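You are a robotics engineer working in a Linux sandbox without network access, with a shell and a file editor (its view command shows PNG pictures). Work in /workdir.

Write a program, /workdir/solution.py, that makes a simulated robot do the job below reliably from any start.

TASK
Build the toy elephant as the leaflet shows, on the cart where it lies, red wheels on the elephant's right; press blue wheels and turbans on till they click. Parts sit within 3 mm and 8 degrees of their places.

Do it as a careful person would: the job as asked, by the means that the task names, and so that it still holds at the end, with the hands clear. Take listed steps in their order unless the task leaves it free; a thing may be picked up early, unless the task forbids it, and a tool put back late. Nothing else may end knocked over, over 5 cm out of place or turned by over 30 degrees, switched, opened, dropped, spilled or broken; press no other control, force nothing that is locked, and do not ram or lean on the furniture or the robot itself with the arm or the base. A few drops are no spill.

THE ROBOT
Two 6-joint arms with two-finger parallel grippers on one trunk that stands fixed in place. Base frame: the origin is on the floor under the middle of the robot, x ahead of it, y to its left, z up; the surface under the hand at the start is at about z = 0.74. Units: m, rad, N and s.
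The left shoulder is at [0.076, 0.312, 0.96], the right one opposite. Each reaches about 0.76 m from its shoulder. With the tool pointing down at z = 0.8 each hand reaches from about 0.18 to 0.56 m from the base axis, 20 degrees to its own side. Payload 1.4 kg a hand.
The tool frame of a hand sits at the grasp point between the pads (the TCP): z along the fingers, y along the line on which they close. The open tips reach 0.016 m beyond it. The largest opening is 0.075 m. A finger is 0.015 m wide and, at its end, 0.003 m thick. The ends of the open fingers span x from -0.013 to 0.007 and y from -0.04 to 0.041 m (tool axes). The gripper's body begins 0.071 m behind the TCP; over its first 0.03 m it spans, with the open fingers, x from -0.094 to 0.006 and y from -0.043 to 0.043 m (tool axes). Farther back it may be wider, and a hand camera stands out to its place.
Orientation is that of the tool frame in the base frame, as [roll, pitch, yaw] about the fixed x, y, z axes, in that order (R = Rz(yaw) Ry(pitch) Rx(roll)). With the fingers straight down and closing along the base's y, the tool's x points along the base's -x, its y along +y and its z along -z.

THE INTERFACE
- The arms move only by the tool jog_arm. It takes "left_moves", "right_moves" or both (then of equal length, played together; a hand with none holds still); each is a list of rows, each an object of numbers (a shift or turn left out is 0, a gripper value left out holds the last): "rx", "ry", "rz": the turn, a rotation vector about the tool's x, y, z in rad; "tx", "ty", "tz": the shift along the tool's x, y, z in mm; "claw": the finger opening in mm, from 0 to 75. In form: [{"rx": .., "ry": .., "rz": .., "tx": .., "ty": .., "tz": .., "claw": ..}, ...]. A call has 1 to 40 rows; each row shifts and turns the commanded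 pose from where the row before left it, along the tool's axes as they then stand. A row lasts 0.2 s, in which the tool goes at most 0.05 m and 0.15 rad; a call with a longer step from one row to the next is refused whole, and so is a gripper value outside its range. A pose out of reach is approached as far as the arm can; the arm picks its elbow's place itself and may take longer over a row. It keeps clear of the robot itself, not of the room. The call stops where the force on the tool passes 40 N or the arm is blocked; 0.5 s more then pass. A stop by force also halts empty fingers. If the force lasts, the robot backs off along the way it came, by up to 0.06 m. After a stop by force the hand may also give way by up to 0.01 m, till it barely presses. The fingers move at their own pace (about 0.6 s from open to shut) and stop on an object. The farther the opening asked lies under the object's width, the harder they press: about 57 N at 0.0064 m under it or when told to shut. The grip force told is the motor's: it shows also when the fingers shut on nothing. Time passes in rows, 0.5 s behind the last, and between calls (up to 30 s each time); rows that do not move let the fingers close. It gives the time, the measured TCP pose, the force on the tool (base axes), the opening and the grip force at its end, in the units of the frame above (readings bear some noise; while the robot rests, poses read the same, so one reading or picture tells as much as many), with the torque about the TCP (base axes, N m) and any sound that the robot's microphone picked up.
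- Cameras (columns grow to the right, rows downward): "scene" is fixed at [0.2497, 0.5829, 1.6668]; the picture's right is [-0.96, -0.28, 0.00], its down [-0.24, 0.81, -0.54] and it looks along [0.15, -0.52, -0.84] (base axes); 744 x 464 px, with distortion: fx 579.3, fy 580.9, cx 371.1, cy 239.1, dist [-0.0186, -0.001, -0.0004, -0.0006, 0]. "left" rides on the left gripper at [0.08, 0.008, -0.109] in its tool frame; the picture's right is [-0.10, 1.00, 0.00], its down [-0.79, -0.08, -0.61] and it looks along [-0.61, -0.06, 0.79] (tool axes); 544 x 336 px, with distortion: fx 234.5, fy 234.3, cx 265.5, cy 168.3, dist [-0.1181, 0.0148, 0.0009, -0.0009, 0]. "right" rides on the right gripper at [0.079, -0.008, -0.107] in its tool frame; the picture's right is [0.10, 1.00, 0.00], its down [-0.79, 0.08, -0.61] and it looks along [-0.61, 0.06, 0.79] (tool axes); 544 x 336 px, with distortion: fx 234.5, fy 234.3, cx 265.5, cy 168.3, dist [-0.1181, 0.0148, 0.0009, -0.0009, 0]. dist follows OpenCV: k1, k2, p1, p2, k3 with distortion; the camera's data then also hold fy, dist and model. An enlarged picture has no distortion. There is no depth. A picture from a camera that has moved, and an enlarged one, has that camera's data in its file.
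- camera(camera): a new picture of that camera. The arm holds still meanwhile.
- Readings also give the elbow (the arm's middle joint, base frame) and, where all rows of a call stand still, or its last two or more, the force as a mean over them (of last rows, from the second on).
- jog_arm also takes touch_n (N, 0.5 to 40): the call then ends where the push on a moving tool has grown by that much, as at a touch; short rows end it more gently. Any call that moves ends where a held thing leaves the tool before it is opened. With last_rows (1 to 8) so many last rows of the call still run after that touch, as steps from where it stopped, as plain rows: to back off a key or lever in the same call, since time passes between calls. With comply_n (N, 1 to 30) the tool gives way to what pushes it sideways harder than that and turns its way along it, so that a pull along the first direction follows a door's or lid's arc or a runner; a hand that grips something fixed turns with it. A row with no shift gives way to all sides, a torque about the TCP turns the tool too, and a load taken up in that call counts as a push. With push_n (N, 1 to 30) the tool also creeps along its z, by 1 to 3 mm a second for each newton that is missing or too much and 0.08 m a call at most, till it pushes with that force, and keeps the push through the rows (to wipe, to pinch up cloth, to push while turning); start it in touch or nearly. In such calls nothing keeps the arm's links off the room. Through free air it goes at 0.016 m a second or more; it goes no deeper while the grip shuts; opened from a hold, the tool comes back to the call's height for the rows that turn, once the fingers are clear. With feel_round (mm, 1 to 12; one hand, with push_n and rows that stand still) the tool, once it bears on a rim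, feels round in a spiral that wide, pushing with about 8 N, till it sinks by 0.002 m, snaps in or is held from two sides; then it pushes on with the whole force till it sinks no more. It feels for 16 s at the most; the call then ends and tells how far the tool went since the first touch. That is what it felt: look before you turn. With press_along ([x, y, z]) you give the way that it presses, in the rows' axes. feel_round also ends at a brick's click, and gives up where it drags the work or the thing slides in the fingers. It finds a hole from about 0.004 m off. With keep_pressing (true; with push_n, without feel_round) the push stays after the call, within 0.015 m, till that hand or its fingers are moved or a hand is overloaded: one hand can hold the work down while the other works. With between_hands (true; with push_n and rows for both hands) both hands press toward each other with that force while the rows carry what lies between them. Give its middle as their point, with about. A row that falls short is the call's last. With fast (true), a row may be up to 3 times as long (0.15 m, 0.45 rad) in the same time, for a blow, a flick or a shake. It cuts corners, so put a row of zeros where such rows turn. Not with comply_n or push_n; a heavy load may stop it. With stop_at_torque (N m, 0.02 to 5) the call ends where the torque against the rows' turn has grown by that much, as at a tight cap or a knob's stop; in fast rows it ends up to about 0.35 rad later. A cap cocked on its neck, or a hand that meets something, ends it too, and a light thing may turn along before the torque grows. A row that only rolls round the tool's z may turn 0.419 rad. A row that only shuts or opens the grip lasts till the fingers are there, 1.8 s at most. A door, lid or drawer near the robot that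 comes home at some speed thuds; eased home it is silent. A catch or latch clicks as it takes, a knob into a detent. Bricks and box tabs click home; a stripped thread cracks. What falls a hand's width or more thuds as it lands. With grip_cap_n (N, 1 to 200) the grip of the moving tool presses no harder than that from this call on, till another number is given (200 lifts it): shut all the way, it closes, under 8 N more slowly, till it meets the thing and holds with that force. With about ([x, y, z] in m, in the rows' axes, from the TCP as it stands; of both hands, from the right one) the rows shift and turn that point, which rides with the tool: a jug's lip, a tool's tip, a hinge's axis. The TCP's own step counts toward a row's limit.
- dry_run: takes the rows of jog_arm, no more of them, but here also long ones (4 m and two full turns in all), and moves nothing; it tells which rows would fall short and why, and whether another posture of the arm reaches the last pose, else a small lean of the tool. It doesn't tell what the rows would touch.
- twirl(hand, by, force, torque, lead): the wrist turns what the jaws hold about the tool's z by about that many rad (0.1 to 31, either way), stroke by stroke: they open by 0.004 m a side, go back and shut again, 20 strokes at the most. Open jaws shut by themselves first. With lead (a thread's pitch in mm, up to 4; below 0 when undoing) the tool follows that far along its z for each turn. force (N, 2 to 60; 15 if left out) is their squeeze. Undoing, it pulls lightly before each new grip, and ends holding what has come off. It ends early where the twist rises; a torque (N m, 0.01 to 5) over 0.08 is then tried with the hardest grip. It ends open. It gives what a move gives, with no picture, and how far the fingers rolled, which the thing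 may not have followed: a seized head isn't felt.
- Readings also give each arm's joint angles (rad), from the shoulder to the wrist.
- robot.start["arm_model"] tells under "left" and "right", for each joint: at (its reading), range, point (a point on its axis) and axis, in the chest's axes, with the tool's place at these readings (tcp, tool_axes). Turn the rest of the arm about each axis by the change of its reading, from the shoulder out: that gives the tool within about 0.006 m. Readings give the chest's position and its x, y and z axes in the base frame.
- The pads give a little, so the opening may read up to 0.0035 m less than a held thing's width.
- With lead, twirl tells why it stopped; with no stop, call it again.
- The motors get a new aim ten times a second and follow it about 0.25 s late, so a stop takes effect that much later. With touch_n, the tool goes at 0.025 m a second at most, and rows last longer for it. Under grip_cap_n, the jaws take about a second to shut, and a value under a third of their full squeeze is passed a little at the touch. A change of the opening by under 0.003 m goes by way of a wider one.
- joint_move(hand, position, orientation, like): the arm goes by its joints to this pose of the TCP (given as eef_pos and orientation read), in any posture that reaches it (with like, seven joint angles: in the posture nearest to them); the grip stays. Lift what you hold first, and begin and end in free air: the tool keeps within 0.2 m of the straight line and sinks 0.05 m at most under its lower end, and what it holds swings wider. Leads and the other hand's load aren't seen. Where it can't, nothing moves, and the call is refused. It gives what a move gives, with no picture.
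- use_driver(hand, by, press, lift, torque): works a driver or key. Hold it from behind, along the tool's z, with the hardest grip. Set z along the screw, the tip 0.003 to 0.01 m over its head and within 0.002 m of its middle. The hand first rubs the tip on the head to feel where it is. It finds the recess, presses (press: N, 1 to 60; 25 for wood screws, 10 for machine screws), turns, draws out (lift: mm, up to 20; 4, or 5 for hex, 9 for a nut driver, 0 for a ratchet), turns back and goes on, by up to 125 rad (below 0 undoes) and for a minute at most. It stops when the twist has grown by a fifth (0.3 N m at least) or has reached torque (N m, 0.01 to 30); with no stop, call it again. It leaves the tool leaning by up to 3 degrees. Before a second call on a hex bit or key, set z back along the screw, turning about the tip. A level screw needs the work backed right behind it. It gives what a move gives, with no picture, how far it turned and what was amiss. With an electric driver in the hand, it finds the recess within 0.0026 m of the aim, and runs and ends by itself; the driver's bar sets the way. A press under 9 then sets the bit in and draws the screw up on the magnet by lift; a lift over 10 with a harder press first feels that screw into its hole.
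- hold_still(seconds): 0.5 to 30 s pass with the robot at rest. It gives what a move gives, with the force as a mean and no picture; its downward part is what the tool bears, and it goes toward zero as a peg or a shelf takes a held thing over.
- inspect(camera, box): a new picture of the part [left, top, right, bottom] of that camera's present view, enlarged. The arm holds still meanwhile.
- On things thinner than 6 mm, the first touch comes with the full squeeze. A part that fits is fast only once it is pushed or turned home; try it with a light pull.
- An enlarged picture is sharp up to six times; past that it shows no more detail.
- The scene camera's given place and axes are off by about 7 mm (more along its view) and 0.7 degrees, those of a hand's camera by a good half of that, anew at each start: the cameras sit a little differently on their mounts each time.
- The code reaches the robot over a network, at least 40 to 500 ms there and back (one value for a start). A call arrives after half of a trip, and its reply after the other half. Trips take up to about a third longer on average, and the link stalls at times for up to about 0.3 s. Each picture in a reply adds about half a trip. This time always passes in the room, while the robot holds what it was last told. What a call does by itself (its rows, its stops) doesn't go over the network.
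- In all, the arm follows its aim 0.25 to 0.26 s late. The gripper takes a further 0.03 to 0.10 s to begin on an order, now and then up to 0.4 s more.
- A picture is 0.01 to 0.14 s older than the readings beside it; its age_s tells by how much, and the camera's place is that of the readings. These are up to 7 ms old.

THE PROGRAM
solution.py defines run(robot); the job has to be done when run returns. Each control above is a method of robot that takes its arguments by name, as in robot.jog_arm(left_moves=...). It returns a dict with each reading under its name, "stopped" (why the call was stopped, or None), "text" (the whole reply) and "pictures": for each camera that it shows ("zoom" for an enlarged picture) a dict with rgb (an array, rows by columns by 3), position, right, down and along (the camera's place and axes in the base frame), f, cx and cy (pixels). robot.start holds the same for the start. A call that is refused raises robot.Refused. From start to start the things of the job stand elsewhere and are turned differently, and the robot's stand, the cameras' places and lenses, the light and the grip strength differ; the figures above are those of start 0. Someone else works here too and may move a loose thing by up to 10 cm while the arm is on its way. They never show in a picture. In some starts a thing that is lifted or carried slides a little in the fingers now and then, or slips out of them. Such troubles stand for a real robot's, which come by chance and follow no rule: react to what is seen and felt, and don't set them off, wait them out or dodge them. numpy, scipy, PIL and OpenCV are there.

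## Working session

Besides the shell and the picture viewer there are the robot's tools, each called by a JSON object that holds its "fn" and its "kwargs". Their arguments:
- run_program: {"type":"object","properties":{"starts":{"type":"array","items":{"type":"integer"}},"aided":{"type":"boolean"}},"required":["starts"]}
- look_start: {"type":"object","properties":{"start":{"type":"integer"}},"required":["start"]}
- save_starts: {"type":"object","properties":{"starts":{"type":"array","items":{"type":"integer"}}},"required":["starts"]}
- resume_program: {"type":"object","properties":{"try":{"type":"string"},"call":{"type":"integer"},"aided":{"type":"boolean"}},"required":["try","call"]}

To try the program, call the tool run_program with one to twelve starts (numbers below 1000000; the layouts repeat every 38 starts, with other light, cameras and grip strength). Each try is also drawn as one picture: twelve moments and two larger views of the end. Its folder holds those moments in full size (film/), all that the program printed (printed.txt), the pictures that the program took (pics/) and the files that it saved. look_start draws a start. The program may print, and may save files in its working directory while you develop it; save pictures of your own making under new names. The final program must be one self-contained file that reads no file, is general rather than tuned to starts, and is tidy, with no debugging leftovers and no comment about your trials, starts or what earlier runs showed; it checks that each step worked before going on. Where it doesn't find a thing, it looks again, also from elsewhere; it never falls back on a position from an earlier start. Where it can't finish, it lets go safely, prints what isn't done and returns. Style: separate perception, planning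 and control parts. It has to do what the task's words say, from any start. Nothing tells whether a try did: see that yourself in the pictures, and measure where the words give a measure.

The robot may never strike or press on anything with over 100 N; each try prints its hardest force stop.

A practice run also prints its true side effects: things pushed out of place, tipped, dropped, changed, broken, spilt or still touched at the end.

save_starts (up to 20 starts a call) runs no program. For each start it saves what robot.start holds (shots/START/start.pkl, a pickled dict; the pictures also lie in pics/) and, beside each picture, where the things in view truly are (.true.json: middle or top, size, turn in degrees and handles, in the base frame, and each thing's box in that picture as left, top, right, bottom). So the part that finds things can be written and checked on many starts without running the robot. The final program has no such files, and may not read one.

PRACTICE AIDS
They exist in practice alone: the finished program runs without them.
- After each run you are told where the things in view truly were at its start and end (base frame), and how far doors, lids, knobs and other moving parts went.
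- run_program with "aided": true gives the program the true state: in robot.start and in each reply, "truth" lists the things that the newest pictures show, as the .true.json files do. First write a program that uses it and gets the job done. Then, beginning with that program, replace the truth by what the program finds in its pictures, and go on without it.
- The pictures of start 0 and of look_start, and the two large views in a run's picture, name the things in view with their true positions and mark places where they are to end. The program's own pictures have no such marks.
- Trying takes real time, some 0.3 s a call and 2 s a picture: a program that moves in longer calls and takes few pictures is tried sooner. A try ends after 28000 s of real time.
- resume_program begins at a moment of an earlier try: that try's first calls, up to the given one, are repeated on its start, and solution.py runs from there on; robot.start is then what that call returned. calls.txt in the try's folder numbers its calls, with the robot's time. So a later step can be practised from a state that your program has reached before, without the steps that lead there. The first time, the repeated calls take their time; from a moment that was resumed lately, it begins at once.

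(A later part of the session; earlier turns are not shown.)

```bash
cd /workdir && cat src/i_lookout.py src/j_fitter.py
```

```text
# ======================================================================
# Control: getting about, and looking
# ======================================================================

class Mover:
    """Takes a hand along planned paths, and the other one out of its way."""

    def __init__(self, world, planner, drive):
        self.world, self.planner, self.drive = world, planner, drive

    def go(self, hand, T, opening=None):
        opening = hand.opening if opening is None else opening
        for width in (opening, hand.opening):
            path = self.planner.path(hand, T, width)
            if path:
                self.open(hand, width)
                self.drive.run(hand, path)
                self.open(hand, opening)
                return True
        return False

    def open(self, hand, opening):
        if abs(opening - hand.opening) > 1:
            self.drive.grip(hand, opening)

    def park(self, hand):
        rest = self.planner.rest_pose(hand)
        return not hand.engaged and (norm(gap(rest, hand.pose)[:3]) < 20 or self.go(hand, rest))

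    def make_room(self, hand, tools):
        if self.planner.nears_other(hand, tools, 75, 50):
            self.park(self.world.other(hand))

    def travel(self, hand, T, opening=None):
        if not self.go(hand, T, opening) and not (self.park(self.world.other(hand)) and self.go(hand, T, opening)):
            raise Setback("no clear path")


class Lookout:
    """Chooses and takes the pictures."""

    def __init__(self, world, planner, mover):
        self.world, self.planner, self.mover = world, planner, mover

    def close_ups(self, part, point=None, radius=None):
        """Enlarged pictures of a part from the cameras that see it, the best view first."""
        world = self.world
        point, radius = part.centre if point is None else point, radius or part.kind.radius + 18
        cameras = [world.scene, *(hand.camera for hand in world.hands.values())]
        shares = {camera: world.in_sight(camera, part) for camera in cameras}
        cameras.sort(key=lambda camera: -shares[camera] / np.sqrt(norm(camera.pose[:3, 3] - point)))
        return [picture for camera in cameras if shares[camera] > 0.2 and (picture := camera.zoom(point, radius))]

    def view(self, hand, point, elevation, distance, **wishes):
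        """Takes a hand to where its camera sees a point; did it get there?"""
        T = self.planner.viewpoint(hand, point, elevation, distance, **wishes)
        return T is not None and self.mover.go(hand, T)

    def survey(self):
        """Finds the cart, the errors of the cameras and arms, and the parts."""
        world = self.world
        found = world.find_bench(world.scene.first)
        for hand in world.hands.values():
            self.mover.drive.run(hand, [hand.joints(self.planner.rest_pose(hand))])
        if not found and not world.find_bench(world.scene.shoot()):
            raise Setback("the cart isn't to be seen")
        world.observe([world.scene.shoot(), world.scene.zoom(world.cart.centre, 110)])
        picture = world.scene.shoot()
        self.spot(picture, usual=True)
        placed = world.align([world.leaflet], picture)
        for hand in world.hands.values():
            for aside, distance in ((60, 400), (180, 330)):
                if self.view(hand, world.cart.centre + SIDE[hand.name] * aside * Y, 65, distance, bulk=WIDE):
                    picture = hand.camera.shoot()
                    world.observe([picture])
                    self.spot(picture, usual=True)
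                    placed = placed or world.align([world.leaflet], picture)
            world.align(hand.fingers, hand.camera.zoom(hand.pose[:3, 3], 25 + hand.opening / 3))
            self.mover.park(hand)
        self.search()

    def spot(self, picture, usual):
        """Looks in one picture for all the missing parts; are they all found now?"""
        absent = set()
        for part in self.world.parts:
            if not part.known and part.kind not in absent:
                if not self.world.find(part, picture, part.kind.rests[:1 if usual else None]):
                    absent.add(part.kind)
        return not absent

    def views(self, part):
        """Yields pictures of a part: from where the cameras are, and then from one place after another."""
        world = self.world
        yield self.close_ups(part)
        hands = sorted(world.hands.values(), key=lambda hand: norm(hand.kinematics.base - part.centre))
        for skip, hand in product(range(2), hands):
            self.mover.park(world.other(hand))
            if self.view(hand, part.centre, 45, 200 + part.kind.radius, skip=skip, bulk=part.kind.radius):
                yield self.close_ups(part) + [hand.camera.shoot()]

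    def recall(self, part):
        """Looks for a missing part in its rack."""
        for T in self.world.free_racks(part.kind):
            part.put(T, ON_TABLE, self.world.bench)
            part.known = True
            part.known = self.world.follow(part, self.close_ups(part), (SLIGHTLY,))
            if part.known:
                return

    def search(self):
        """Looks for the missing parts from one place after another."""
        world = self.world
        if all(part.known for part in world.parts):
            return
        for hand in world.hands.values():
            self.mover.park(hand)
        for part in world.parts:
            if not part.known:
                self.recall(part)
        if self.spot(world.scene.shoot(), usual=False):
            return
        for hand in world.hands.values():
            for x, y in product((-110, 130), (60, 260)):
                if self.view(hand, apply(world.bench.pose, (x, SIDE[hand.name] * y, 20)), 70, 330, bulk=WIDE):
                    picture = hand.camera.shoot()
                    world.observe([picture])
                    if self.spot(picture, usual=False):
                        return
            self.mover.park(hand)

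    def refresh(self):
        """Makes sure that the loose parts still lie where they did, and finds those that don't."""
        world = self.world
        fit = world.fit([world.scene.shoot()])
        for part in filter(world.lies_loose, world.things()):
            if fit.best_support(part) < SEEN and world.in_sight(world.scene, part) > 0.7:
                part.known = world.follow(part, self.close_ups(part), (ON_TABLE, 25 * ON_TABLE))
        self.search()


# ======================================================================
# Control: taking, fitting and pressing one part
# ======================================================================

IN_GRIP = variances((0.6, 0.25, 0.6), (0.8, 1.5, 0.8))
SLIPPED = variances((4, 0.3, 4), (1, 10, 1))
DISPLACED = variances(3, 5)
SQUEEZE = 7


class Fitter:
    """Handles one part at a time; `taken` is the stance of the last grip."""

    def __init__(self, world, planner, drive, mover, lookout):
        self.world, self.planner, self.drive, self.mover, self.lookout = world, planner, drive, mover, lookout
        self.taken = None

    def take(self, part, stance):
        """Grips a part and lifts it."""
        world, drive, hand, planned = self.world, self.drive, stance.hand, part.pose

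        def tool():
            return part.kind.nearest(part.pose, planned) @ inv(planned) @ stance.tool

        self.mover.make_room(hand, [stance.tool, shifted(stance.tool, stance.lead_out)])
        self.mover.travel(hand, shifted(stance.tool, stance.lead_out), stance.opening)
        hand.engaged = stance
        for shares in ((1, 0.55), ()):
            if pictures := self.lookout.close_ups(part):
                pictures += [hand.camera.shoot()] if shares else []
                part.known = world.follow(part, pictures, (0.2 * ON_TABLE, 25 * ON_TABLE))
            if not part.known or norm(gap(tool(), stance.tool) * [1, 1, 1, 40, 40, 40]) > 4:
                raise Setback(f"the {part.kind.name} isn't where it was")
            for share in shares:
                drive.settle(hand, shifted(tool(), share * stance.lead_out), 1.2, loose=unit(stance.lead_out))
            drive.settle(hand, tool(), 0.9)
        drive.grip(hand, stance.grip.width - SQUEEZE, 6 if stance.askew else 200)
        self.taken = stance
        if not self.holds(hand, 8 if stance.askew else 2):
            raise Setback(f"the fingers don't close on the {part.kind.name} as they should")
        part.hand_to(hand, IN_GRIP)
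        part.T = inv(stance.grip.T) if stance.askew else self.centred(part, stance.grip)
        hand.held = part
        drive.slide(hand, hand.pose, shifted(hand.pose, stance.lead_in), 3)
        drive.arms[hand].learn(0.3)
        if stance.askew:
            drive.grip(hand, stance.grip.width - SQUEEZE)
        hand.engaged = None
        self.check_held(hand)

    @staticmethod
    def centred(part, grip):
        """A part's pose in the hand once the fingers have pushed it to their middle."""
        due = part.kind.nearest(inv(grip.T), part.T)
        return shifted(part.T, (apply(due, part.kind.centre) - apply(part.T, part.kind.centre)) * Y)

    def holds(self, hand, excess=2):
        return -4.5 < hand.opening - self.taken.grip.width < excess

    def check_held(self, hand, point=None, radius=None):
        part = hand.held
        if not self.holds(hand):
            raise Setback(f"the {part.kind.name} has slipped")
        if not self.world.follow(part, self.lookout.close_ups(part, point, radius), (0.1 * IN_GRIP, SLIPPED)):
            raise Setback(f"the {part.kind.name} isn't seen in the hand")

    def bring(self, transfer):
        """Carries the held part to its place's lead-in; the stance there, for the grip as it really is."""
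        hand = transfer.take.hand
        stance = self.planner.amend(transfer)
        if stance is None:
            raise Setback(f"the {transfer.part.kind.name} sits badly in the hand")
        self.mover.make_room(hand, stance.tools())
        self.mover.travel(hand, shifted(stance.tool, stance.lead_in))
        hand.engaged = stance
        self.check_held(hand)
        return stance

    def let_go(self, stance, site=None):
        hand, part = stance.hand, stance.hand.held
        self.drive.relax(hand)
        if site:
            part.hand_to(self.world.part_at(site.base), variances(*site.play))
        else:
            part.hand_to(self.world.bench, ON_TABLE)
        hand.held, part.site = None, site
        self.drive.grip(hand, stance.opening)

    def withdraw(self, hand):
        """Draws a hand straight back from the work."""
        stance, hand.engaged = hand.engaged, None
        lead = stance.lead_in if hand.held else stance.lead_out
        left = np.clip(1 - gap(hand.pose, stance.tool)[:3] @ lead / (lead @ lead), 0, 1.2)
        self.drive.slide(hand, hand.pose, shifted(hand.pose, left * lead), 4)
        self.drive.arms[hand].learn(0.3)

    def free_hands(self):
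        """Draws both hands back from the work, and sets down what they still hold."""
        with suppress(Setback):
            self.drive.relax(*self.world.hands.values())
        for hand in self.world.hands.values():
            if hand.held and not self.holds(hand, np.inf):
                self.world.lose(hand.held)
                hand.held = None
            if hand.engaged and not hand.held:
                self.mover.open(hand, max(hand.engaged.opening, hand.opening + 5))
        for hand in self.world.hands.values():
            if hand.engaged:
                self.withdraw(hand)
        for hand in self.world.hands.values():
            if hand.held:
                self.put_back(hand)

    def put_back(self, hand):
        """Sets the held part down somewhere free, or where it was taken if it isn't known how it sits."""
        part, stance = hand.held, self.taken
        seen = self.world.follow(part, self.lookout.close_ups(part), (IN_GRIP, SLIPPED, 6 * SLIPPED))
        transfer = self.planner.refuge(hand, stance.grip.width) if seen and self.holds(hand) else None
        if transfer:
            self.set_down(self.bring(transfer), transfer.place)
            return
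        self.mover.travel(hand, shifted(stance.tool, stance.lead_in))
        hand.engaged = stance
        for height in np.arange(20, -1, -5):
            self.drive.slide(hand, hand.pose, shifted(stance.tool, height * Z), 2)
            if gap(hand.pose, stance.tool)[2] > height + 3:
                break
        self.let_go(stance)
        part.known = False
        self.withdraw(hand)

    def set_down(self, stance, place):
        """Sets the held part on the table, or in its rack."""
        world, drive, hand, part = self.world, self.drive, stance.hand, stance.hand.held
        T = part.kind.nearest(place.T, stance.tool @ part.T)
        tool = T @ inv(part.T)
        drive.settle(hand, shifted(tool, 14 * Z), 1.0, loose=Z)
        drive.slide(hand, shifted(tool, 14 * Z), shifted(tool, -1.5 * Z), 2)
        self.let_go(stance)
        part.put(inv(world.bench.pose) @ T, ON_TABLE, world.bench)
        self.withdraw(hand)
        part.known = world.follow(part, self.lookout.close_ups(part), (ON_TABLE, 25 * ON_TABLE))

    def insert(self, stance, site, backing=None):
        """Fits the held part to its site and lets go of it."""
        hand, part = stance.hand, stance.hand.held
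        insertion = Insertion(self.world, self.drive, stance, site)
        downward, mouth = insertion.way[2] < -0.9, insertion.mouth()
        for attempt in range(5):
            if downward and attempt % 2 == 0:
                self.lookout.view(self.world.other(hand), mouth, 33, 220, beside=stance, skip=attempt // 2,
                                  across=unit(hand.camera.pose[:3, 3] - mouth), bulk=10 + 0.6 * site.kind.radius)
            self.line_up(insertion)
            if insertion.feed(attempt) and (not site.clicks or insertion.press(backing, attempt)):
                break
            insertion.back_off()
        else:
            raise Setback(f"the {site.name} doesn't go home")
        if downward:
            insertion.straighten()
        self.let_go(stance, site)
        self.withdraw(hand)

    def line_up(self, insertion):
        """Brings the part just in front of its site, by what the cameras show."""
        site, hand = insertion.site, insertion.hand
        insertion.settle(site.depth + 9, 1.5)
        for _ in range(4):
            insertion.settle(site.depth + 4, 0.8)
            before = insertion.miss()
            self.world.part_at(site.base).loosen(SLIGHTLY)
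            self.check_held(hand, (insertion.mouth() + hand.held.centre) / 2, site.kind.radius + 25)
            if norm(insertion.miss() - before) < 1:
                break
        insertion.settle(site.depth + 2.5, 0.5)

    def back(self, stance, axle):
        """Pushes an axle home with the shut fingertips, and leaves them on its wheel."""
        world, drive, hand, way = self.world, self.drive, stance.hand, -unit(stance.lead_in)
        self.mover.make_room(hand, stance.tools())
        self.mover.travel(hand, shifted(stance.tool, stance.lead_in), 0)
        hand.engaged = stance
        world.follow(axle, self.lookout.close_ups(axle) + [hand.camera.shoot()], (SLIGHTLY, DISPLACED))
        home = world.goal(axle.site)
        tool = shifted(stance.tool, gap(home, stance.tool @ inv(stance.grip.T))[:3])
        start = shifted(tool, (gap(axle.pose, home)[:3] @ way - 5) * way)
        drive.settle(hand, start, 0.8, loose=way)
        drive.slide(hand, start, shifted(tool, 0.5 * way), 2)
        drive.arms[hand].learn(0.3, way)
        drive.push({hand: (tool, 1.5 * way)})
        axle.put(AXLE.nearest(axle.site.T, axle.T), variances(*axle.site.play), world.cart)


class Insertion:
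    """The last stretch of a held part's way into its site. Distances count back from where it is home."""

    def __init__(self, world, drive, stance, site):
        self.world, self.drive, self.stance, self.site = world, drive, stance, site
        self.hand, self.part, self.arm = stance.hand, stance.hand.held, drive.arms[stance.hand]
        self.way, self.clicks = world.goal(site)[:3, :3] @ site.way, drive.clicks

    def mouth(self):
        return apply(self.world.goal(self.site), self.site.lead - self.site.depth * self.site.way)

    def tool(self, distance):
        goal = self.site.kind.nearest(self.world.goal(self.site), self.stance.tool @ self.part.T)
        return goal @ pose(-distance * self.site.way) @ inv(self.part.T)

    def miss(self):
        return apply(self.part.pose, self.site.lead) - apply(self.world.goal(self.site), self.site.lead)

    def distance(self):
        return -self.miss() @ self.way

    def clicked(self):
        return self.site.clicks and self.drive.clicks > self.clicks

    def settle(self, distance, tolerance):
        self.drive.settle(self.hand, self.tool(distance), tolerance, apply(self.part.T, self.site.lead), self.way)

    def feed(self, attempt):
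        """Feeds the part in, and stirs it where it sticks; has it got as far as it goes without force?"""
        site, aimed = self.site, self.site.depth + 2.5
        enough = site.short + (3.5 if site.clicks or site.short else 1.5)
        while self.distance() > enough and not self.clicked():
            ahead = max(aimed - (5.5 if aimed > site.depth - 5 else 12), site.short - 0.5)
            self.drive.slide(self.hand, self.tool(aimed), self.tool(ahead), 2)
            aimed, reached = ahead, self.distance()
            if reached > max(enough, aimed + 2):
                self.stir(attempt)
                aimed = self.distance()
                if aimed > max(enough, reached - 1):
                    return self.clicked()
            elif aimed > site.short + 3:
                self.arm.learn(0.3, self.way)
        return True

    def stir(self, attempt):
        """Leans lightly on the part while leading it round a small spiral."""
        tool, axes = self.tool(self.distance() - 1), pointing(self.way)
        angles = np.arange(1, 25) * np.pi / 4
        radii = (2.5 + 0.7 * attempt) * np.sin(angles / 6)
        targets = [self.hand.exact_joints(shifted(tool, r * axes @ rz(a) @ X)) for a, r in zip(angles, radii)]
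        force = (1.5 + 0.5 * attempt) * self.way
        self.drive.play({self.hand: self.arm.rows(targets[:1], force) + self.arm.rows(targets[1:], force)})

    def back_off(self):
        self.drive.slide(self.hand, self.tool(self.distance()), self.tool(self.site.depth + 9), 3)
        self.arm.learn(0.3)

    def lean(self, force, backing):
        pushes = {self.hand: (self.tool(self.distance()), force * self.way)}
        if backing:
            pushes[backing.hand] = (backing.tool, -(force + 1) * self.way)
        self.drive.push(pushes)

    def press(self, backing, attempt):
        """Presses harder and harder, against the other hand if that backs the work; has it clicked?"""
        if backing:
            backing.tool = backing.hand.pose
        for force in np.arange(4, 14 + 1.5 * attempt, 3):
            self.lean(force, backing)
            if self.clicked():
                break
        self.drive.relax(self.hand, *([backing.hand] if backing else []))
        return self.clicked()

    def straighten(self):
        """Leads the part to the middle of its play, and with it the seat, which turns easily on its peg."""
        for seat in (part for part in self.world.parts if part.kind is SEAT and part.site):
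            if self.site.kind in (RIDER, TURBAN):
                seat.put(pose(seat.T[:3, 3], SEAT.nearest(seat.site.T, seat.T)[:3, :3]), SLIGHTLY, seat.parent)
        self.settle(self.distance(), 0.6)
```

```bash
cd /workdir && cat src/k_builder.py src/e_belief.py
```

```text
# ======================================================================
# The job
# ======================================================================

MOST_SETBACKS, MOST_CARRIES = 8, 14


class Builder:
    """Takes the leaflet's steps in order, and makes sure of each before the next."""

    def __init__(self, robot):
        self.world = World(robot)
        self.planner, self.drive = Planner(self.world), Drive(robot, self.world)
        self.mover = Mover(self.world, self.planner, self.drive)
        self.lookout = Lookout(self.world, self.planner, self.mover)
        self.fitter = Fitter(self.world, self.planner, self.drive, self.mover, self.lookout)
        self.setbacks, self.carries = Counter(), Counter()
        self.shunned = {site: [] for site in SITES}

    def misfit(self, site):
        """How far a site's part is from its place, as a share of what is allowed."""
        part = self.world.part_at(site)
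        if part is None:
            return np.inf
        goal = part.kind.nearest(self.world.goal(site), part.pose)
        return max(norm(part.centre - apply(goal, part.kind.centre)) / 3, norm(gap(part.pose, goal)[3:]) / (8 * DEG))

    def is_done(self, site):
        return self.misfit(site) < min(0.75 + 0.08 * self.setbacks[site], 1)

    def undone(self):
        return [site for site in SITES if not self.is_done(site)]

    def build(self):
        """Works till a review finds every part in its place."""
        surveyed = shaken = False
        while True:
            site = next(iter(self.undone()), None)
            try:
                if not surveyed:
                    self.lookout.survey()
                    surveyed = True
                if site and not shaken:
                    self.advance(site)
                    continue
                self.stand_back()
                self.review()
                shaken = False
                if not self.undone():
                    return
            except Setback as setback:
                print(f"Setback at the {site.name if site else 'review'}: {setback}")
                self.setbacks[site] += 1
                if self.setbacks[site] > MOST_SETBACKS:
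                    raise
                if site and not shaken and self.fitter.taken:
                    self.shunned[site].append(self.fitter.taken)
                shaken = True

    def stand_back(self):
        self.fitter.free_hands()
        for hand in self.world.hands.values():
            self.mover.park(hand)

    def review(self):
        """Looks whether the fitted parts still sit where they did."""
        for site in SITES:
            if self.world.part_at(site):
                self.inspect(site)

    def inspect(self, site):
        """Looks at a fitted part till it is seen in its place, or thrice out of it."""
        part = self.world.part_at(site)
        before, sightings = part.T, []
        for pictures in self.lookout.views(part):
            part.put(before, variances(*site.play), part.parent)
            if self.world.follow(part, pictures, (SLIGHTLY, DISPLACED)):
                if self.misfit(site) < 0.5 or (sightings and self.is_done(site)) or len(sightings) == 2:
                    return
                sightings.append(part.T)
        if sightings:
            part.T = sightings[-1]
        else:
            self.world.lose(part)

    def advance(self, site):
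        """Makes the next carry or push that a site calls for."""
        world, fitter, part = self.world, self.fitter, self.world.part_at(site)
        self.carries[site] += 1
        fitter.taken = None
        if self.carries[site] > MOST_CARRIES:
            raise Setback("it takes too many carries")
        if part and site.kind is not AXLE:
            world.unfit(part)
        self.lookout.refresh()
        backing = self.planner.backing(site.base or site) if site.kind in (AXLE, WHEEL) else None
        if site.kind in (AXLE, WHEEL) and backing is None:
            raise Setback("the axle is out of reach")
        if not world.part_at(site):
            self.carry(site, backing)
        if part := world.part_at(site):
            if site.kind is AXLE:
                fitter.back(backing, part)
            if backing:
                fitter.withdraw(backing.hand)
            self.inspect(site)
            if not self.is_done(site):
                raise Setback("it doesn't sit in its place")

    def carry(self, site, backing):
        transfer, fitter = self.planner.next_carry(site, backing, self.shunned[site]), self.fitter
        if transfer is None:
            raise Setback("no way to do it was found")
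        fitter.take(transfer.part, transfer.take)
        stance = fitter.bring(transfer)
        if transfer.place.site is None:
            fitter.set_down(stance, transfer.place)
        elif site.kind is WHEEL:
            fitter.back(backing, self.world.part_at(site.base))
            fitter.insert(stance, site, backing)
        else:
            fitter.insert(stance, site)


def run(robot):
    builder = Builder(robot)
    try:
        builder.build()
        print("The elephant is built.")
    except Setback as setback:
        for _ in range(3):
            with suppress(Setback):
                builder.stand_back()
                break
        print(f"Stopped, since {setback}. Not done: {', '.join(site.name for site in builder.undone())}.")


# ======================================================================
# Perception: one Gaussian belief over cameras, arms and parts
# ======================================================================

def variances(shift, angle):
    """A pose covariance from spreads in mm and degrees (one number each, or one for each axis)."""
    return np.diag(np.r_[np.ones(3) * shift, np.ones(3) * angle * DEG] ** 2)


def both_turned(R):
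    M = np.zeros((6, 6))
    M[:3, :3] = M[3:, 3:] = R
    return M


class Fixed:
    """Something whose pose in its parent is known."""

    def __init__(self, T, parent=None, shape=None):
        self.T, self.parent, self.shape = T, parent, shape

    def locate(self, x):
        """The pose in the base frame for the correction x, and its derivative."""
        return self.mounted(self.T, x)[:2]

    def mounted(self, T, x):
        if self.parent is None:
            return T, np.zeros((6, len(x))), np.eye(3)
        above, J = self.parent.locate(x)
        T = above @ T
        return T, carry(T[:3, 3] - above[:3, 3]) @ J, above[:3, :3]

    @property
    def pose(self):
        return self.T if self.parent is None else self.parent.pose @ self.T


class Frame(Fixed):
    """Something whose pose in its parent is being estimated."""

    def __init__(self, belief, T, covariance, parent=None, shape=None):
        super().__init__(T, parent, shape)
        self.belief, self.slots = belief, belief.enrol(self, covariance)

    def put(self, T, covariance, parent):
        self.T, self.parent = T, parent
        self.belief.reset(self.slots, covariance)

    def hand_to(self, parent, covariance):
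        """Makes it ride on another frame from where it is now."""
        self.put(inv(parent.pose) @ self.pose, covariance, parent)

    def loosen(self, covariance):
        self.belief.P[self.slots, self.slots] += covariance

    def locate(self, x):
        T, J, axes = self.mounted(nudged(self.T, x[self.slots]), x)
        J[:, self.slots] = both_turned(axes)
        return T, J

    def accept(self, x):
        self.T = nudged(self.T, x[self.slots])


class Linkage:
    """The end of an arm: where its joints are read to be, corrected by the errors being estimated.

    These are, six numbers each: the joints' offsets, the pose of the arm's base, the joints' give under load,
    and their play, which changes with every move.
    """

    LIKELY = np.r_[np.zeros(9), np.array([0, -0.85, 0, 0, 0.04, 0.03, 0.3, 0.4, 0]) * DEG, np.zeros(6)]
    SPREAD = np.r_[np.array([0.6, 0.6, 0.7, 2.3, 1.6, 2.5]) * DEG, 9, 3, 3,
                   np.array([0.25, 0.35, 0.1, 0, 0.02, 0.08, 0.15, 0.2, 0, 0.06, 0.035, 0.045, 0.08, 0.08, 0.08]) * DEG]
    BACKLASH = np.array([0.11, 0.02, 0, 0.02, 0.03, 0.04]) * DEG
    DROOP = np.array([0, 0, 0, 0.08, 0.1, 0]) * DEG

    def __init__(self, belief, kinematics):
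        self.belief, self.kinematics = belief, kinematics
        self.errors, self.slots = self.LIKELY.copy(), belief.enrol(self, np.diag(self.SPREAD ** 2))
        self.q, self.load, self.slack, self.memo = np.zeros(6), np.zeros(6), np.zeros(6), None

    def read(self, q, sense):
        """Takes new joint readings; `sense` tells which way each joint last turned."""
        kept = np.exp(-np.abs(q - self.q).max() / DEG)
        play = np.arange(self.slots.stop - 6, self.slots.stop)
        self.errors[18:] *= kept
        self.belief.P[play] *= kept
        self.belief.P[:, play] *= kept
        self.belief.P[play, play] += (1 - kept ** 2) * self.SPREAD[18:] ** 2
        self.q, self.load, self.slack, self.memo = q, self.kinematics.gravity(q), -self.BACKLASH * sense, None

    def base(self, errors):
        return shifted(turn(errors[9:12], self.kinematics.base), errors[6:9])

    def bend(self, errors, load):
        return errors[:6] + errors[12:18] * load + errors[18:] + self.DROOP * np.tanh(load / 0.05)

    def evaluate(self, errors):
        if self.memo is None or not np.array_equal(self.memo[0], errors):
            q, base = self.q + self.slack + self.bend(errors, self.load), self.base(errors)
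            T, J = base @ self.kinematics.forward(q), both_turned(base[:3, :3]) @ self.kinematics.jacobian(q)
            self.memo = errors.copy(), T, np.hstack([J, carry(T[:3, 3] - self.kinematics.base), J * self.load, J])
        return self.memo[1:]

    def locate(self, x):
        J = np.zeros((6, len(x)))
        T, J[:, self.slots] = self.evaluate(self.errors + x[self.slots])
        return T, J

    def accept(self, x):
        self.errors = self.errors + x[self.slots]

    @property
    def pose(self):
        return self.evaluate(self.errors)[0]


class Belief:
    """An iterated Kalman filter whose measurements are the edges of known shapes in pictures."""

    def __init__(self):
        self.P, self.members = np.zeros((0, 0)), []

    def enrol(self, member, covariance):
        slots = slice(len(self.P), len(self.P) + len(covariance))
        self.members.append(member)
        self.P = np.pad(self.P, (0, len(covariance)))
        self.reset(slots, covariance)
        return slots

    def reset(self, slots, covariance):
        self.P[slots], self.P[:, slots] = 0, 0
        self.P[slots, slots] = covariance

    def between(self, frame, other, x=None):
        """Both poses, and how `frame` moves as seen from `other` (in base axes) with the correction."""
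        x = np.zeros(len(self.P)) if x is None else x
        (T, J), (eye, eye_J) = frame.locate(x), other.locate(x)
        return T, eye, J - carry(T[:3, 3] - eye[:3, 3]) @ eye_J

    def doubt(self, frame, other):
        J = self.between(frame, other)[2]
        return J @ self.P @ J.T

    def solve(self, x, factors):
        """The best correction and its covariance, given (derivative, information, gradient) triples at x."""
        H = sum(J.T @ info @ J for J, info, _ in factors)
        b = sum(J.T @ pull for J, _, pull in factors) + H @ x
        used = np.flatnonzero(H.any(0))
        gain = self.P[:, used] @ np.linalg.inv(np.eye(len(used)) + H[np.ix_(used, used)] @ self.P[np.ix_(used, used)])
        P = self.P - gain @ H[used] @ self.P
        return gain @ b[used], (P + P.T) / 2

    def predict(self, pictures, present, wanted, x):
        """(frame, outline, derivative) for each of the wanted frames that each picture should show."""
        placed = [(frame.shape, frame.locate(x)[0]) for frame in present]
        indices = [present.index(frame) for frame in wanted]
        views = []
        for picture in pictures:
            for i, outline in Stage(picture, picture.mount.locate(x)[0], placed).outlines(indices).items():
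                views.append((present[i], outline, self.between(present[i], picture.mount, x)[2]))
        return views

    def roughly(self, picture, present, group, x, P):
        """A factor from a coarse search for a group of frames that move as one, or None if not called for."""
        views = self.predict([picture], present, group, x)
        if not views:
            return None
        _, main, J = max(views, key=lambda view: len(view[1].points))
        if main.doubt(J @ P @ J.T) < max(2.5, 1.2 * main.scale):
            return None
        pivot = main.T[:3, 3]
        step, score = best_nudge([o for _, o, _ in views], pivot, J @ P @ J.T)
        slopes = np.vstack([o.jacobian @ carry(o.T[:3, 3] - pivot) / (1.5 + 0.5 * o.scale) for _, o, _ in views])
        info = 6 * slopes.T @ slopes / len(slopes)
        return (J, info, info @ (step + J @ x)) if score > 0.12 else None

    def fit(self, pictures, present, wanted, searches=()):
        """Fits the pictures without changing the belief; `searches` lists (picture, frames) for coarse searches."""
        x, P, hints, views = np.zeros(len(self.P)), self.P, [], []
        for picture, group in searches:
            hint = self.roughly(picture, present, group, x, P)
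            if hint is not None:
                hints.append(hint)
                x, P = self.solve(0 * x, hints)
        for _ in range(4):
            views = self.predict(pictures, present, wanted, x)
            if not views:
                return Fit(0 * x, self.P.copy(), views)
            start, widths = x, [min(o.doubt(J @ P @ J.T), 10) + o.noise for _, o, J in views]
            for (_, o, _), width in zip(views, widths):
                o.search(3 * width + 2)
            for shrink in (1.5, 1, 0.7, 0.45, 0.3, 0.2, 0.1):
                x, P = self.solve(x, [(J, *o.evidence(J @ (x - start), shrink * width))
                                      for (_, o, J), width in zip(views, widths)])
            moved = np.outer(x - start, x - start)
            if max(o.doubt(J @ moved @ J.T) / (1 + 0.5 * o.scale) for _, o, J in views) < 1.5:
                break
            P = P + 0.1 * moved
        sound = [(J, *o.evidence(J @ (x - start), 0)) for _, o, J in views if o.support > 0.38]
        return Fit(*self.solve(x, sound), views) if sound else Fit(0 * x, self.P.copy(), views)

    def adopt(self, fit):
        self.P = fit.P
        for member in self.members:
            member.accept(fit.x)


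class Fit:
    def __init__(self, x, P, views):
        self.x, self.P, self.views = x, P, views

    def outlines(self, *frames):
        return [o for frame, o, _ in self.views if frame in frames]

    def count(self, *frames):
        return sum(len(o.points) for o in self.outlines(*frames))

    def support(self, *frames):
        """The share of these frames' predicted edges that the pictures bear out."""
        return sum(o.support * len(o.points) for o in self.outlines(*frames)) / max(self.count(*frames), 1)

    def best_support(self, frame):
        """The same for the one picture that bears the frame out best."""
        return max((o.support / (1 + 5 / len(o.points)) for o in self.outlines(frame)), default=0)
```

```bash
cd /workdir && cat src/f_world.py; sed -n 95,183p src/a_geometry.py
```

```text
# ======================================================================
# Perception: the hands, the cameras and the parts, and how to find them
# ======================================================================

SEEN = 0.48
ON_TABLE = variances((1, 1, 0.05), (0.1, 0.1, 3))
SLIGHTLY = variances(0.15, 0.2)


def camera_pose(data):
    u, _, v = np.linalg.svd(np.column_stack([data["right"], data["down"], data["along"]]))
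    return pose(1000 * np.array(data["position"]), u @ v)


def tool_reading(reply, hand):
    return pose(1000 * np.array(reply[hand + "_eef_pos"]),
                Rotation.from_euler("xyz", reply[hand + "_orientation"]).as_matrix())


class Body(list):
    """(shape, pose) pairs; `misread` takes them to where the robot's own readings put them."""

    def __init__(self, pieces, misread=pose()):
        super().__init__(pieces)
        self.misread = misread


class Camera(Frame):
    def __init__(self, robot, name, belief, T, covariance, parent=None):
        super().__init__(belief, T, covariance, parent)
        self.robot, self.name = robot, name
        self.first = Picture(robot.start["pictures"][name], self)

    def shoot(self):
        return Picture(self.robot.camera(camera=self.name)["pictures"][self.name], self)

    def box(self, point, radius):
        """The part of the view that holds this ball, or None if it lies outside."""
        seen, size = apply(inv(self.pose), point), self.first.size
        middle = self.first.project(seen)
        if seen[2] < 30 or not self.first.contains(middle):
            return None
        half = np.clip(radius * self.first.focal[0] / seen[2] / size[1], 1 / 12, 1 / 2) * size
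        middle = np.clip(middle, half, size - half)
        return [int(round(v)) for v in (*(middle - half), *(middle + half))]

    def zoom(self, point, radius):
        box = self.box(point, radius)
        return box and Picture(self.robot.inspect(camera=self.name, box=box)["pictures"]["zoom"], self)


class Hand(Frame):
    """The true tool frame of an arm, with all that rides on it; `engaged` is its stance while it is close to the work."""

    def __init__(self, robot, name, belief):
        self.name, self.kinematics = name, Kinematics(name)
        self.linkage = Linkage(belief, self.kinematics)
        super().__init__(belief, pose((0.4, 0, -1)), variances(0.4, 0.1), self.linkage, hand_shape(SIDE[name]))
        mount = inv(tool_reading(robot.start, name)) @ camera_pose(robot.start["pictures"][name])
        self.camera = Camera(robot, name, belief, mount, variances(3.2, 0.25), self)
        self.fingers = [Fixed(pose(), self, shape) for shape in FINGERS.values()]
        self.links = [Fixed(pose(), None, shape) for shape in LINKS]
        self.opening, self.held, self.engaged = 75.0, None, None

    def read(self, q, sense, opening):
        self.linkage.read(q, sense)
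        self.opening = opening
        for finger, side in zip(self.fingers, FINGERS):
            finger.T = pose(side * opening / 2 * Y)
        for link, T in zip(self.links, self.link_poses(q)):
            link.T = T

    def joints(self, T):
        """About what the joints read when the tool is truly at this pose, or at each of these."""
        errors = self.linkage.errors
        return self.kinematics.inverse(inv(self.linkage.base(errors)) @ T @ inv(self.T)) - errors[:6]

    def exact_joints(self, T):
        q, linkage = self.joints(T), self.linkage
        return q + linkage.errors[:6] - linkage.bend(linkage.errors, self.kinematics.gravity(q)) - linkage.slack

    def tool_at(self, q):
        errors = self.linkage.errors
        return self.linkage.base(errors) @ self.kinematics.forward(q + errors[:6]) @ self.T

    def margin(self, T):
        return self.kinematics.margin(self.joints(T))

    def link_poses(self, q):
        errors = self.linkage.errors
        base, (_, points, axes) = self.linkage.base(errors), self.kinematics.chain(q + errors[:6])
        return [base @ pose(a, tool_axes(b - a, axes[1])) for a, b in zip(points[1:4], points[2:5])]

    def body(self, T, opening, laden=False):
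        """The fingers, the hand, the arm's links and, if `laden`, the held part, with the tool at T."""
        q = self.joints(T)
        fingers = [(shape, T @ pose(side * opening / 2 * Y)) for side, shape in FINGERS.items()]
        load = [(self.held.kind.hulls, T @ self.held.T)] if laden and self.held else []
        return Body([*fingers, (self.shape, T), *zip(LINKS, self.link_poses(q)), *load], self.kinematics.forward(q) @ inv(T))


class Holder(Fixed):
    def __init__(self, bench, shape):
        super().__init__(pose(), bench, shape)
        self.points = surface_points(shape, 4)


class Part(Frame):
    def __init__(self, belief, kind, parent, T=None, covariance=ON_TABLE):
        super().__init__(belief, pose() if T is None else T, covariance, parent, kind.shape)
        self.kind, self.points, self.known, self.site = kind, kind.points, T is not None, None

    @property
    def centre(self):
        return apply(self.pose, self.kind.centre)


class World:
    """All that is believed about the room. The frame `bench` carries the holders and whatever lies on the table."""

    def __init__(self, robot):
        belief = self.belief = Belief()
        self.hands = {name: Hand(robot, name, belief) for name in HANDS}
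        self.scene = Camera(robot, "scene", belief, camera_pose(robot.start["pictures"]["scene"]), variances(7, 0.6))
        self.bench = Frame(belief, pose(), variances(0, 0))
        self.holders = [Holder(self.bench, shape) for shape in holder_shapes()]
        self.cart = Part(belief, CART, self.bench, pose(), variances((0.5, 0.5, 0.05), (0.05, 0.05, 0.4)))
        self.parts = [Part(belief, kind, self.bench, T, variances((0.5, 0.5, 0.2), 0.7)) for kind, T in RACKED]
        self.parts += [Part(belief, kind, self.bench) for kind in LOOSE_KINDS]
        self.leaflet = Frame(belief, pose((220, -10, 0)), variances((25, 60, 1), (0, 0.3, 5)), self.bench, [LEAFLET])
        self.screens = [self.leaflet, Fixed(pose(), None, TRUNK)]

    def things(self):
        roots = [part for part in (self.cart, *self.parts) if part.known and part.site is None]
        return [*self.holders, *(kin for part in roots for kin in self.family(part))]

    def present(self):
        arms = [frame for hand in self.hands.values() for frame in (hand, *hand.fingers, *hand.links)]
        return [*self.things(), *self.screens, *arms]

    def other(self, hand):
        return next(other for other in self.hands.values() if other is not hand)

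    def part_at(self, site):
        """The part that fills a site; the cart is the base of all, and what has clicked goes with its base."""
        if site is None:
            return self.cart
        base = self.part_at(site.base)
        return next((part for part in self.parts if part.parent is base and (part.site is site or site.clicks)), None)

    def unfit(self, part):
        """Counts a part as a spare one again."""
        part.hand_to(self.bench, 4 * SLIGHTLY)
        part.site = None

    def lose(self, part):
        """Counts a part as missing, and with it all that merely stood on it."""
        for child in self.parts:
            if child.parent is part and not child.site.clicks:
                self.lose(child)
        self.unfit(part)
        part.known = False

    def lies_loose(self, thing):
        return thing in self.parts and thing.parent is self.bench and thing.kind in LOOSE_KINDS

    def free_racks(self, kind):
        return [T for racked, T in RACKED if racked is kind and all(
            norm(gap(part.pose, self.bench.pose @ T)[:3]) > 30
            for part in self.parts if part.known and part.parent is self.bench)]

    def goal(self, site):
        """Where the part of a site belongs, as the toy stands now."""
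        base = self.part_at(site.base)
        return (self.goal(site.base) if base is None else base.pose) @ site.T

    def stage(self, picture):
        stage = Stage(picture, picture.mount.pose, [(frame.shape, frame.pose) for frame in self.present()])
        if picture.gain is None:
            stage.expose()
        return stage

    def in_sight(self, camera, part):
        """The share of a part that a camera should see."""
        if camera.box(part.centre, 1) is None:
            return 0.0
        points, present = part.kind.points, self.present()
        rays = unit(apply(part.pose, points[::len(points) // 40]) - camera.pose[:3, 3])
        stage = Stage(None, camera.pose, [(frame.shape, frame.pose) for frame in present])
        return float(np.mean(stage.cast(rays)[0] == present.index(part)))

    def family(self, part):
        """A part with all that has been fitted to it."""
        return [part, *(kin for child in self.parts if child.parent is part for kin in self.family(child))]

    def fit(self, pictures, sought=()):
        """Fits all known things; the sought ones may be well off, and are searched for in the first picture."""
        things = self.things()
        steady = [thing for thing in things if thing not in sought and not isinstance(thing.parent, Hand)]
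        searches = [(picture, steady) for picture in pictures] + [(pictures[0], sought)]
        return self.belief.fit(pictures, self.present(), things, searches)

    def observe(self, pictures):
        fit = self.fit(pictures)
        if any(o.support > SEEN and len(o.points) > 25 for _, o, _ in fit.views):
            self.belief.adopt(fit)
        return fit

    def follow(self, part, pictures, strays):
        """Refits a part, allowing it the least of these covariances that explains the pictures; is it there?"""
        if not pictures:
            return False
        prior, family, fits = self.belief.P.copy(), self.family(part), []
        for stray in strays:
            part.loosen(stray)
            fit = self.fit(pictures, family)
            self.belief.P = prior.copy()
            if not fits or fit.support(*family) > fits[-1].support(*family) + 0.03:
                fits.append(fit)
        if fits[-1].best_support(part) < SEEN:
            return False
        self.belief.adopt(fits[-1])
        return True

    def find_bench(self, picture):
        """Searches a picture for the cart and the racks around it."""
        spots, rated = np.array(list(product(np.arange(-50, 50, 8), repeat=2))), []
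        for middle in product(np.arange(300, 601, 100), np.arange(-200, 301, 100)):
            self.bench.put(pose((*middle, TABLE)), variances(0, 0), None)
            picture.gain = None
            outlines = self.stage(picture).outlines(range(len(self.things()))).values()
            steps = np.c_[spots, np.zeros((len(spots), 4))]
            scores = sum((o.rate(steps, o.T[:3, 3], 2 + 3 * o.scale, 30) for o in outlines), np.zeros(len(steps)))
            rated.append((scores.max(), *(middle + spots[scores.argmax()])))
        for _, x, y in sorted(rated, reverse=True)[:3]:
            self.bench.put(pose((x, y, TABLE)), variances((12, 12, 1), (0.1, 0.1, 2)), None)
            picture.gain = None
            fit = self.fit([picture])
            if fit.support(*self.things()) > SEEN and fit.count(*self.things()) > 150:
                self.belief.adopt(fit)
                return True
        return False

    def align(self, frames, picture):
        """Searches a picture for frames that move as one, and refits them alone; were they found?"""
        fit = self.belief.fit([picture], self.present(), frames, [(picture, frames)])
        if fit.support(*frames) > SEEN:
            self.belief.adopt(fit)
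        return fit.support(*frames) > SEEN

    def patches(self, picture, kind):
        """Patches of a kind's paint that no known thing explains: (place on the bench, rays), likeliest first."""
        stage, eye = self.stage(picture), picture.mount.pose[:3, 3]
        tint = np.max([picture.tinted(paint) for paint in kind.paints], 0)
        rows, columns = np.nonzero(tint)
        rays = picture.sight(np.c_[columns, rows])
        height = apply(self.bench.pose @ kind.rests[0][0], kind.centre)[2]
        distances = (height - eye[2]) / np.minimum(rays[:, 2], -0.01)
        spots = apply(inv(self.bench.pose), eye + rays * distances[:, None])[:, :2]
        free = ((WORK_AREA[0] < spots) & (spots < WORK_AREA[1])).all(1)
        free[free] = stage.cast(rays[free])[0] < 0
        mask = np.zeros(tint.shape, np.uint8)
        mask[rows[free], columns[free]] = 1
        mask &= cv2.blur(mask.astype(np.float32), (3, 3)) > 0.5
        labels = (cv2.connectedComponents(cv2.dilate(mask, np.ones((5, 5))))[1] * mask)[rows, columns]
        found = []
        for label in np.flatnonzero(np.bincount(labels, minlength=1)[1:] >= 8) + 1:
            i = np.flatnonzero(labels == label)
            size = norm(distances[i]) / picture.focal[0] / kind.radius
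            if 0.2 < size < 3.5:
                thin, long = np.linalg.eigvalsh(np.cov(rows[i], columns[i])) + 0.1
                merit = 3 * tint[rows[i], columns[i]].mean() - abs(np.log(size)) - 0.3 * np.log(long / thin)
                found.append((merit, spots[i].mean(0), rays[i[::len(i) // 60 + 1]]))
        return [(spot, rays) for _, spot, rays in sorted(found, key=lambda item: -item[0])]

    def guesses(self, part, picture, spot, rests):
        """Poses on the bench near a spot in which the part would best fit a picture, with their scores."""
        self.stage(picture)
        kind, bench, rated = part.kind, self.bench.pose, []
        near = [(thing.shape, thing.pose) for thing in self.present()]
        reach = 3 + 0.2 * kind.radius
        for rest, period in rests:
            for yaw in np.arange(0, period - 0.01, 22.5 * DEG):
                T = bench @ pose((*spot, 0), rz(yaw)) @ rest
                outline = Stage(picture, picture.mount.pose, [(part.shape, T), *near]).outlines([0], 80).get(0)
                if outline is not None and len(outline.points) > 25:
                    pivot = apply(T, kind.centre)
                    spin = 10 if period > 1 else 0
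                    step, score = best_nudge([outline], pivot, variances((reach, reach, 0), (0, 0, spin)), 120)
                    rated.append((score, inv(bench) @ shifted(turn(step[3:], pivot) @ T, step[:3])))
        return sorted(rated, key=lambda item: -item[0])

    def find(self, part, picture, rests, most=4):
        """Looks for a part in a wide picture, and makes sure of it in an enlarged one."""
        camera, kind = picture.mount, part.kind
        part.known = False
        for spot, rays in self.patches(picture, kind)[:most]:
            close = camera.zoom(apply(self.bench.pose @ pose((*spot, 0)) @ rests[0][0], kind.centre), kind.radius + 20)
            tried = []
            for score, T in self.guesses(part, close, spot, rests)[:3] if close else ():
                if score > 0.2:
                    part.put(T, 4 * ON_TABLE, self.bench)
                    part.known = True
                    if np.mean(self.stage(picture).cast(rays)[0] >= 0) > 0.55:
                        tried.append((self.fit([close]), T))
                    part.known = False
            fit, T = max(tried, key=lambda item: item[0].best_support(part), default=(None, None))
            if fit is not None and fit.best_support(part) > SEEN:
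                part.put(T, 4 * ON_TABLE, self.bench)
                part.known = True
                self.belief.adopt(fit)
                return True
        return False


def rz(a):
    c, s = np.cos(a), np.sin(a)
    return np.array([[c, -s, 0], [s, c, 0], [0, 0, 1.0]])


def ry(a):
    c, s = np.cos(a), np.sin(a)
    return np.array([[c, 0, s], [0, 1.0, 0], [-s, 0, c]])


def rx(a):
    c, s = np.cos(a), np.sin(a)
    return np.array([[1.0, 0, 0], [0, c, -s], [0, s, c]])


class Kinematics:
    """Closed-form kinematics of one arm; six joint angles, as read without the idle third one."""

    LOW = np.array([-2.583, -1.535, 0.5, -1.535, 0.035, -2.059])
    HIGH = np.array([3.019, 2.059, 3.054, 1.535, 3.106, 2.059])
    UPPER, FORE, FORE_BEND = 264.0, np.hypot(245, 60), np.arctan2(60, 245)
    WRIST, REACH, OFFSET = 74.0, 166.3, 44.0
    FLANGE = np.array([[0, 0, 1.0], [0, 1, 0], [-1, 0, 0]])

    def __init__(self, hand):
        self.side = SIDE[hand]
        self.base = np.array([60.0, 300 * self.side, 960])

    def chain(self, q):
        """Tool pose, a point on each joint's axis, and the axes."""
        s = self.side
        R1 = rz(-s * q[0])
        shoulder = self.base + 20 * R1[:, 0]
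        elbow = shoulder + self.UPPER * (R1 @ ry(q[1]))[:, 2]
        pitch = q[1] + q[2] - np.pi / 2
        fore = elbow + self.FORE * (R1 @ ry(pitch - self.FORE_BEND))[:, 0]
        R4 = R1 @ ry(pitch + q[3])
        wrist = fore + self.WRIST * R4[:, 0]
        R = R4 @ rz(s * (q[4] - np.pi / 2)) @ rx(-s * q[5]) @ self.FLANGE
        T = pose(wrist + self.REACH * R[:, 2] + self.OFFSET * R[:, 0], R)
        points = np.array([self.base, shoulder, elbow, fore, wrist, wrist])
        axes = np.array([-s * Z, R1[:, 1], R1[:, 1], R1[:, 1], s * R4[:, 2], -s * R[:, 2]])
        return T, points, axes

    def forward(self, q):
        return self.chain(q)[0]

    def jacobian(self, q):
        T, points, axes = self.chain(q)
        return np.vstack([np.cross(axes, T[:3, 3] - points).T, axes.T])

    def gravity(self, q):
        """The torque (N m) that the arm's own weight puts on each joint."""
        T, points, axes = self.chain(q)
        centres = np.array([points[1:3].mean(0), points[2:4].mean(0), *(points[4] + np.outer((0, 35, 85), T[:3, 2]))])
        weights = np.outer((1.47, 0.98, 0.47, 0.4, 0.5), -9.81e-3 * Z)
        return np.array([axes[j] @ np.cross(centres - points[j], weights)[max(j - 1, 0):].sum(0) for j in range(6)])

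    def inverse(self, T):
        """Joint angles for one tool pose or many; the arm comes out straight where a pose is too far."""
        s = self.side
        w = T[..., :3, 3] - self.REACH * T[..., :3, 2] - self.OFFSET * T[..., :3, 0] - self.base
        yaw = np.arctan2(w[..., 1], w[..., 0])
        cos, sin = np.cos(yaw)[..., None], np.sin(yaw)[..., None]
        ahead, aside = cos * T[..., 0, :3] + sin * T[..., 1, :3], cos * T[..., 1, :3] - sin * T[..., 0, :3]
        pitch = np.arctan2(-T[..., 2, 2], ahead[..., 2])
        swing = np.arcsin(np.clip(aside[..., 2], -1, 1))
        roll = np.arctan2(aside[..., 0], aside[..., 1])
        r = np.hypot(w[..., 0], w[..., 1]) - 20 - self.WRIST * np.cos(pitch)
        h = w[..., 2] + self.WRIST * np.sin(pitch)
        bend = np.arccos(np.clip((r * r + h * h - self.UPPER ** 2 - self.FORE ** 2) / (2 * self.UPPER * self.FORE), -1, 1))
        shoulder = np.arctan2(r, h) - np.arctan2(self.FORE * np.sin(bend), self.UPPER + self.FORE * np.cos(bend))
        elbow = bend + self.FORE_BEND
        wrist = wrap(pitch - shoulder - elbow + np.pi / 2)
        return np.stack([-s * yaw, shoulder, elbow, wrist, np.pi / 2 + s * swing, -s * roll], -1)

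    def margin(self, q):
        """How far the joints stay inside their ranges; below 0 the pose is out of reach."""
        return np.minimum(q - self.LOW, self.HIGH - q).min(-1)

    def limited(self, q, margin):
        return np.clip(q, self.LOW + margin, self.HIGH - margin)

    def sweep(self, q, other):
        """About how far the fastest point of the hand travels between two sets of joint angles."""
        motion = self.jacobian((q + other) / 2) @ (other - q)
        return norm(motion[:3]) + 140 * norm(motion[3:])
```

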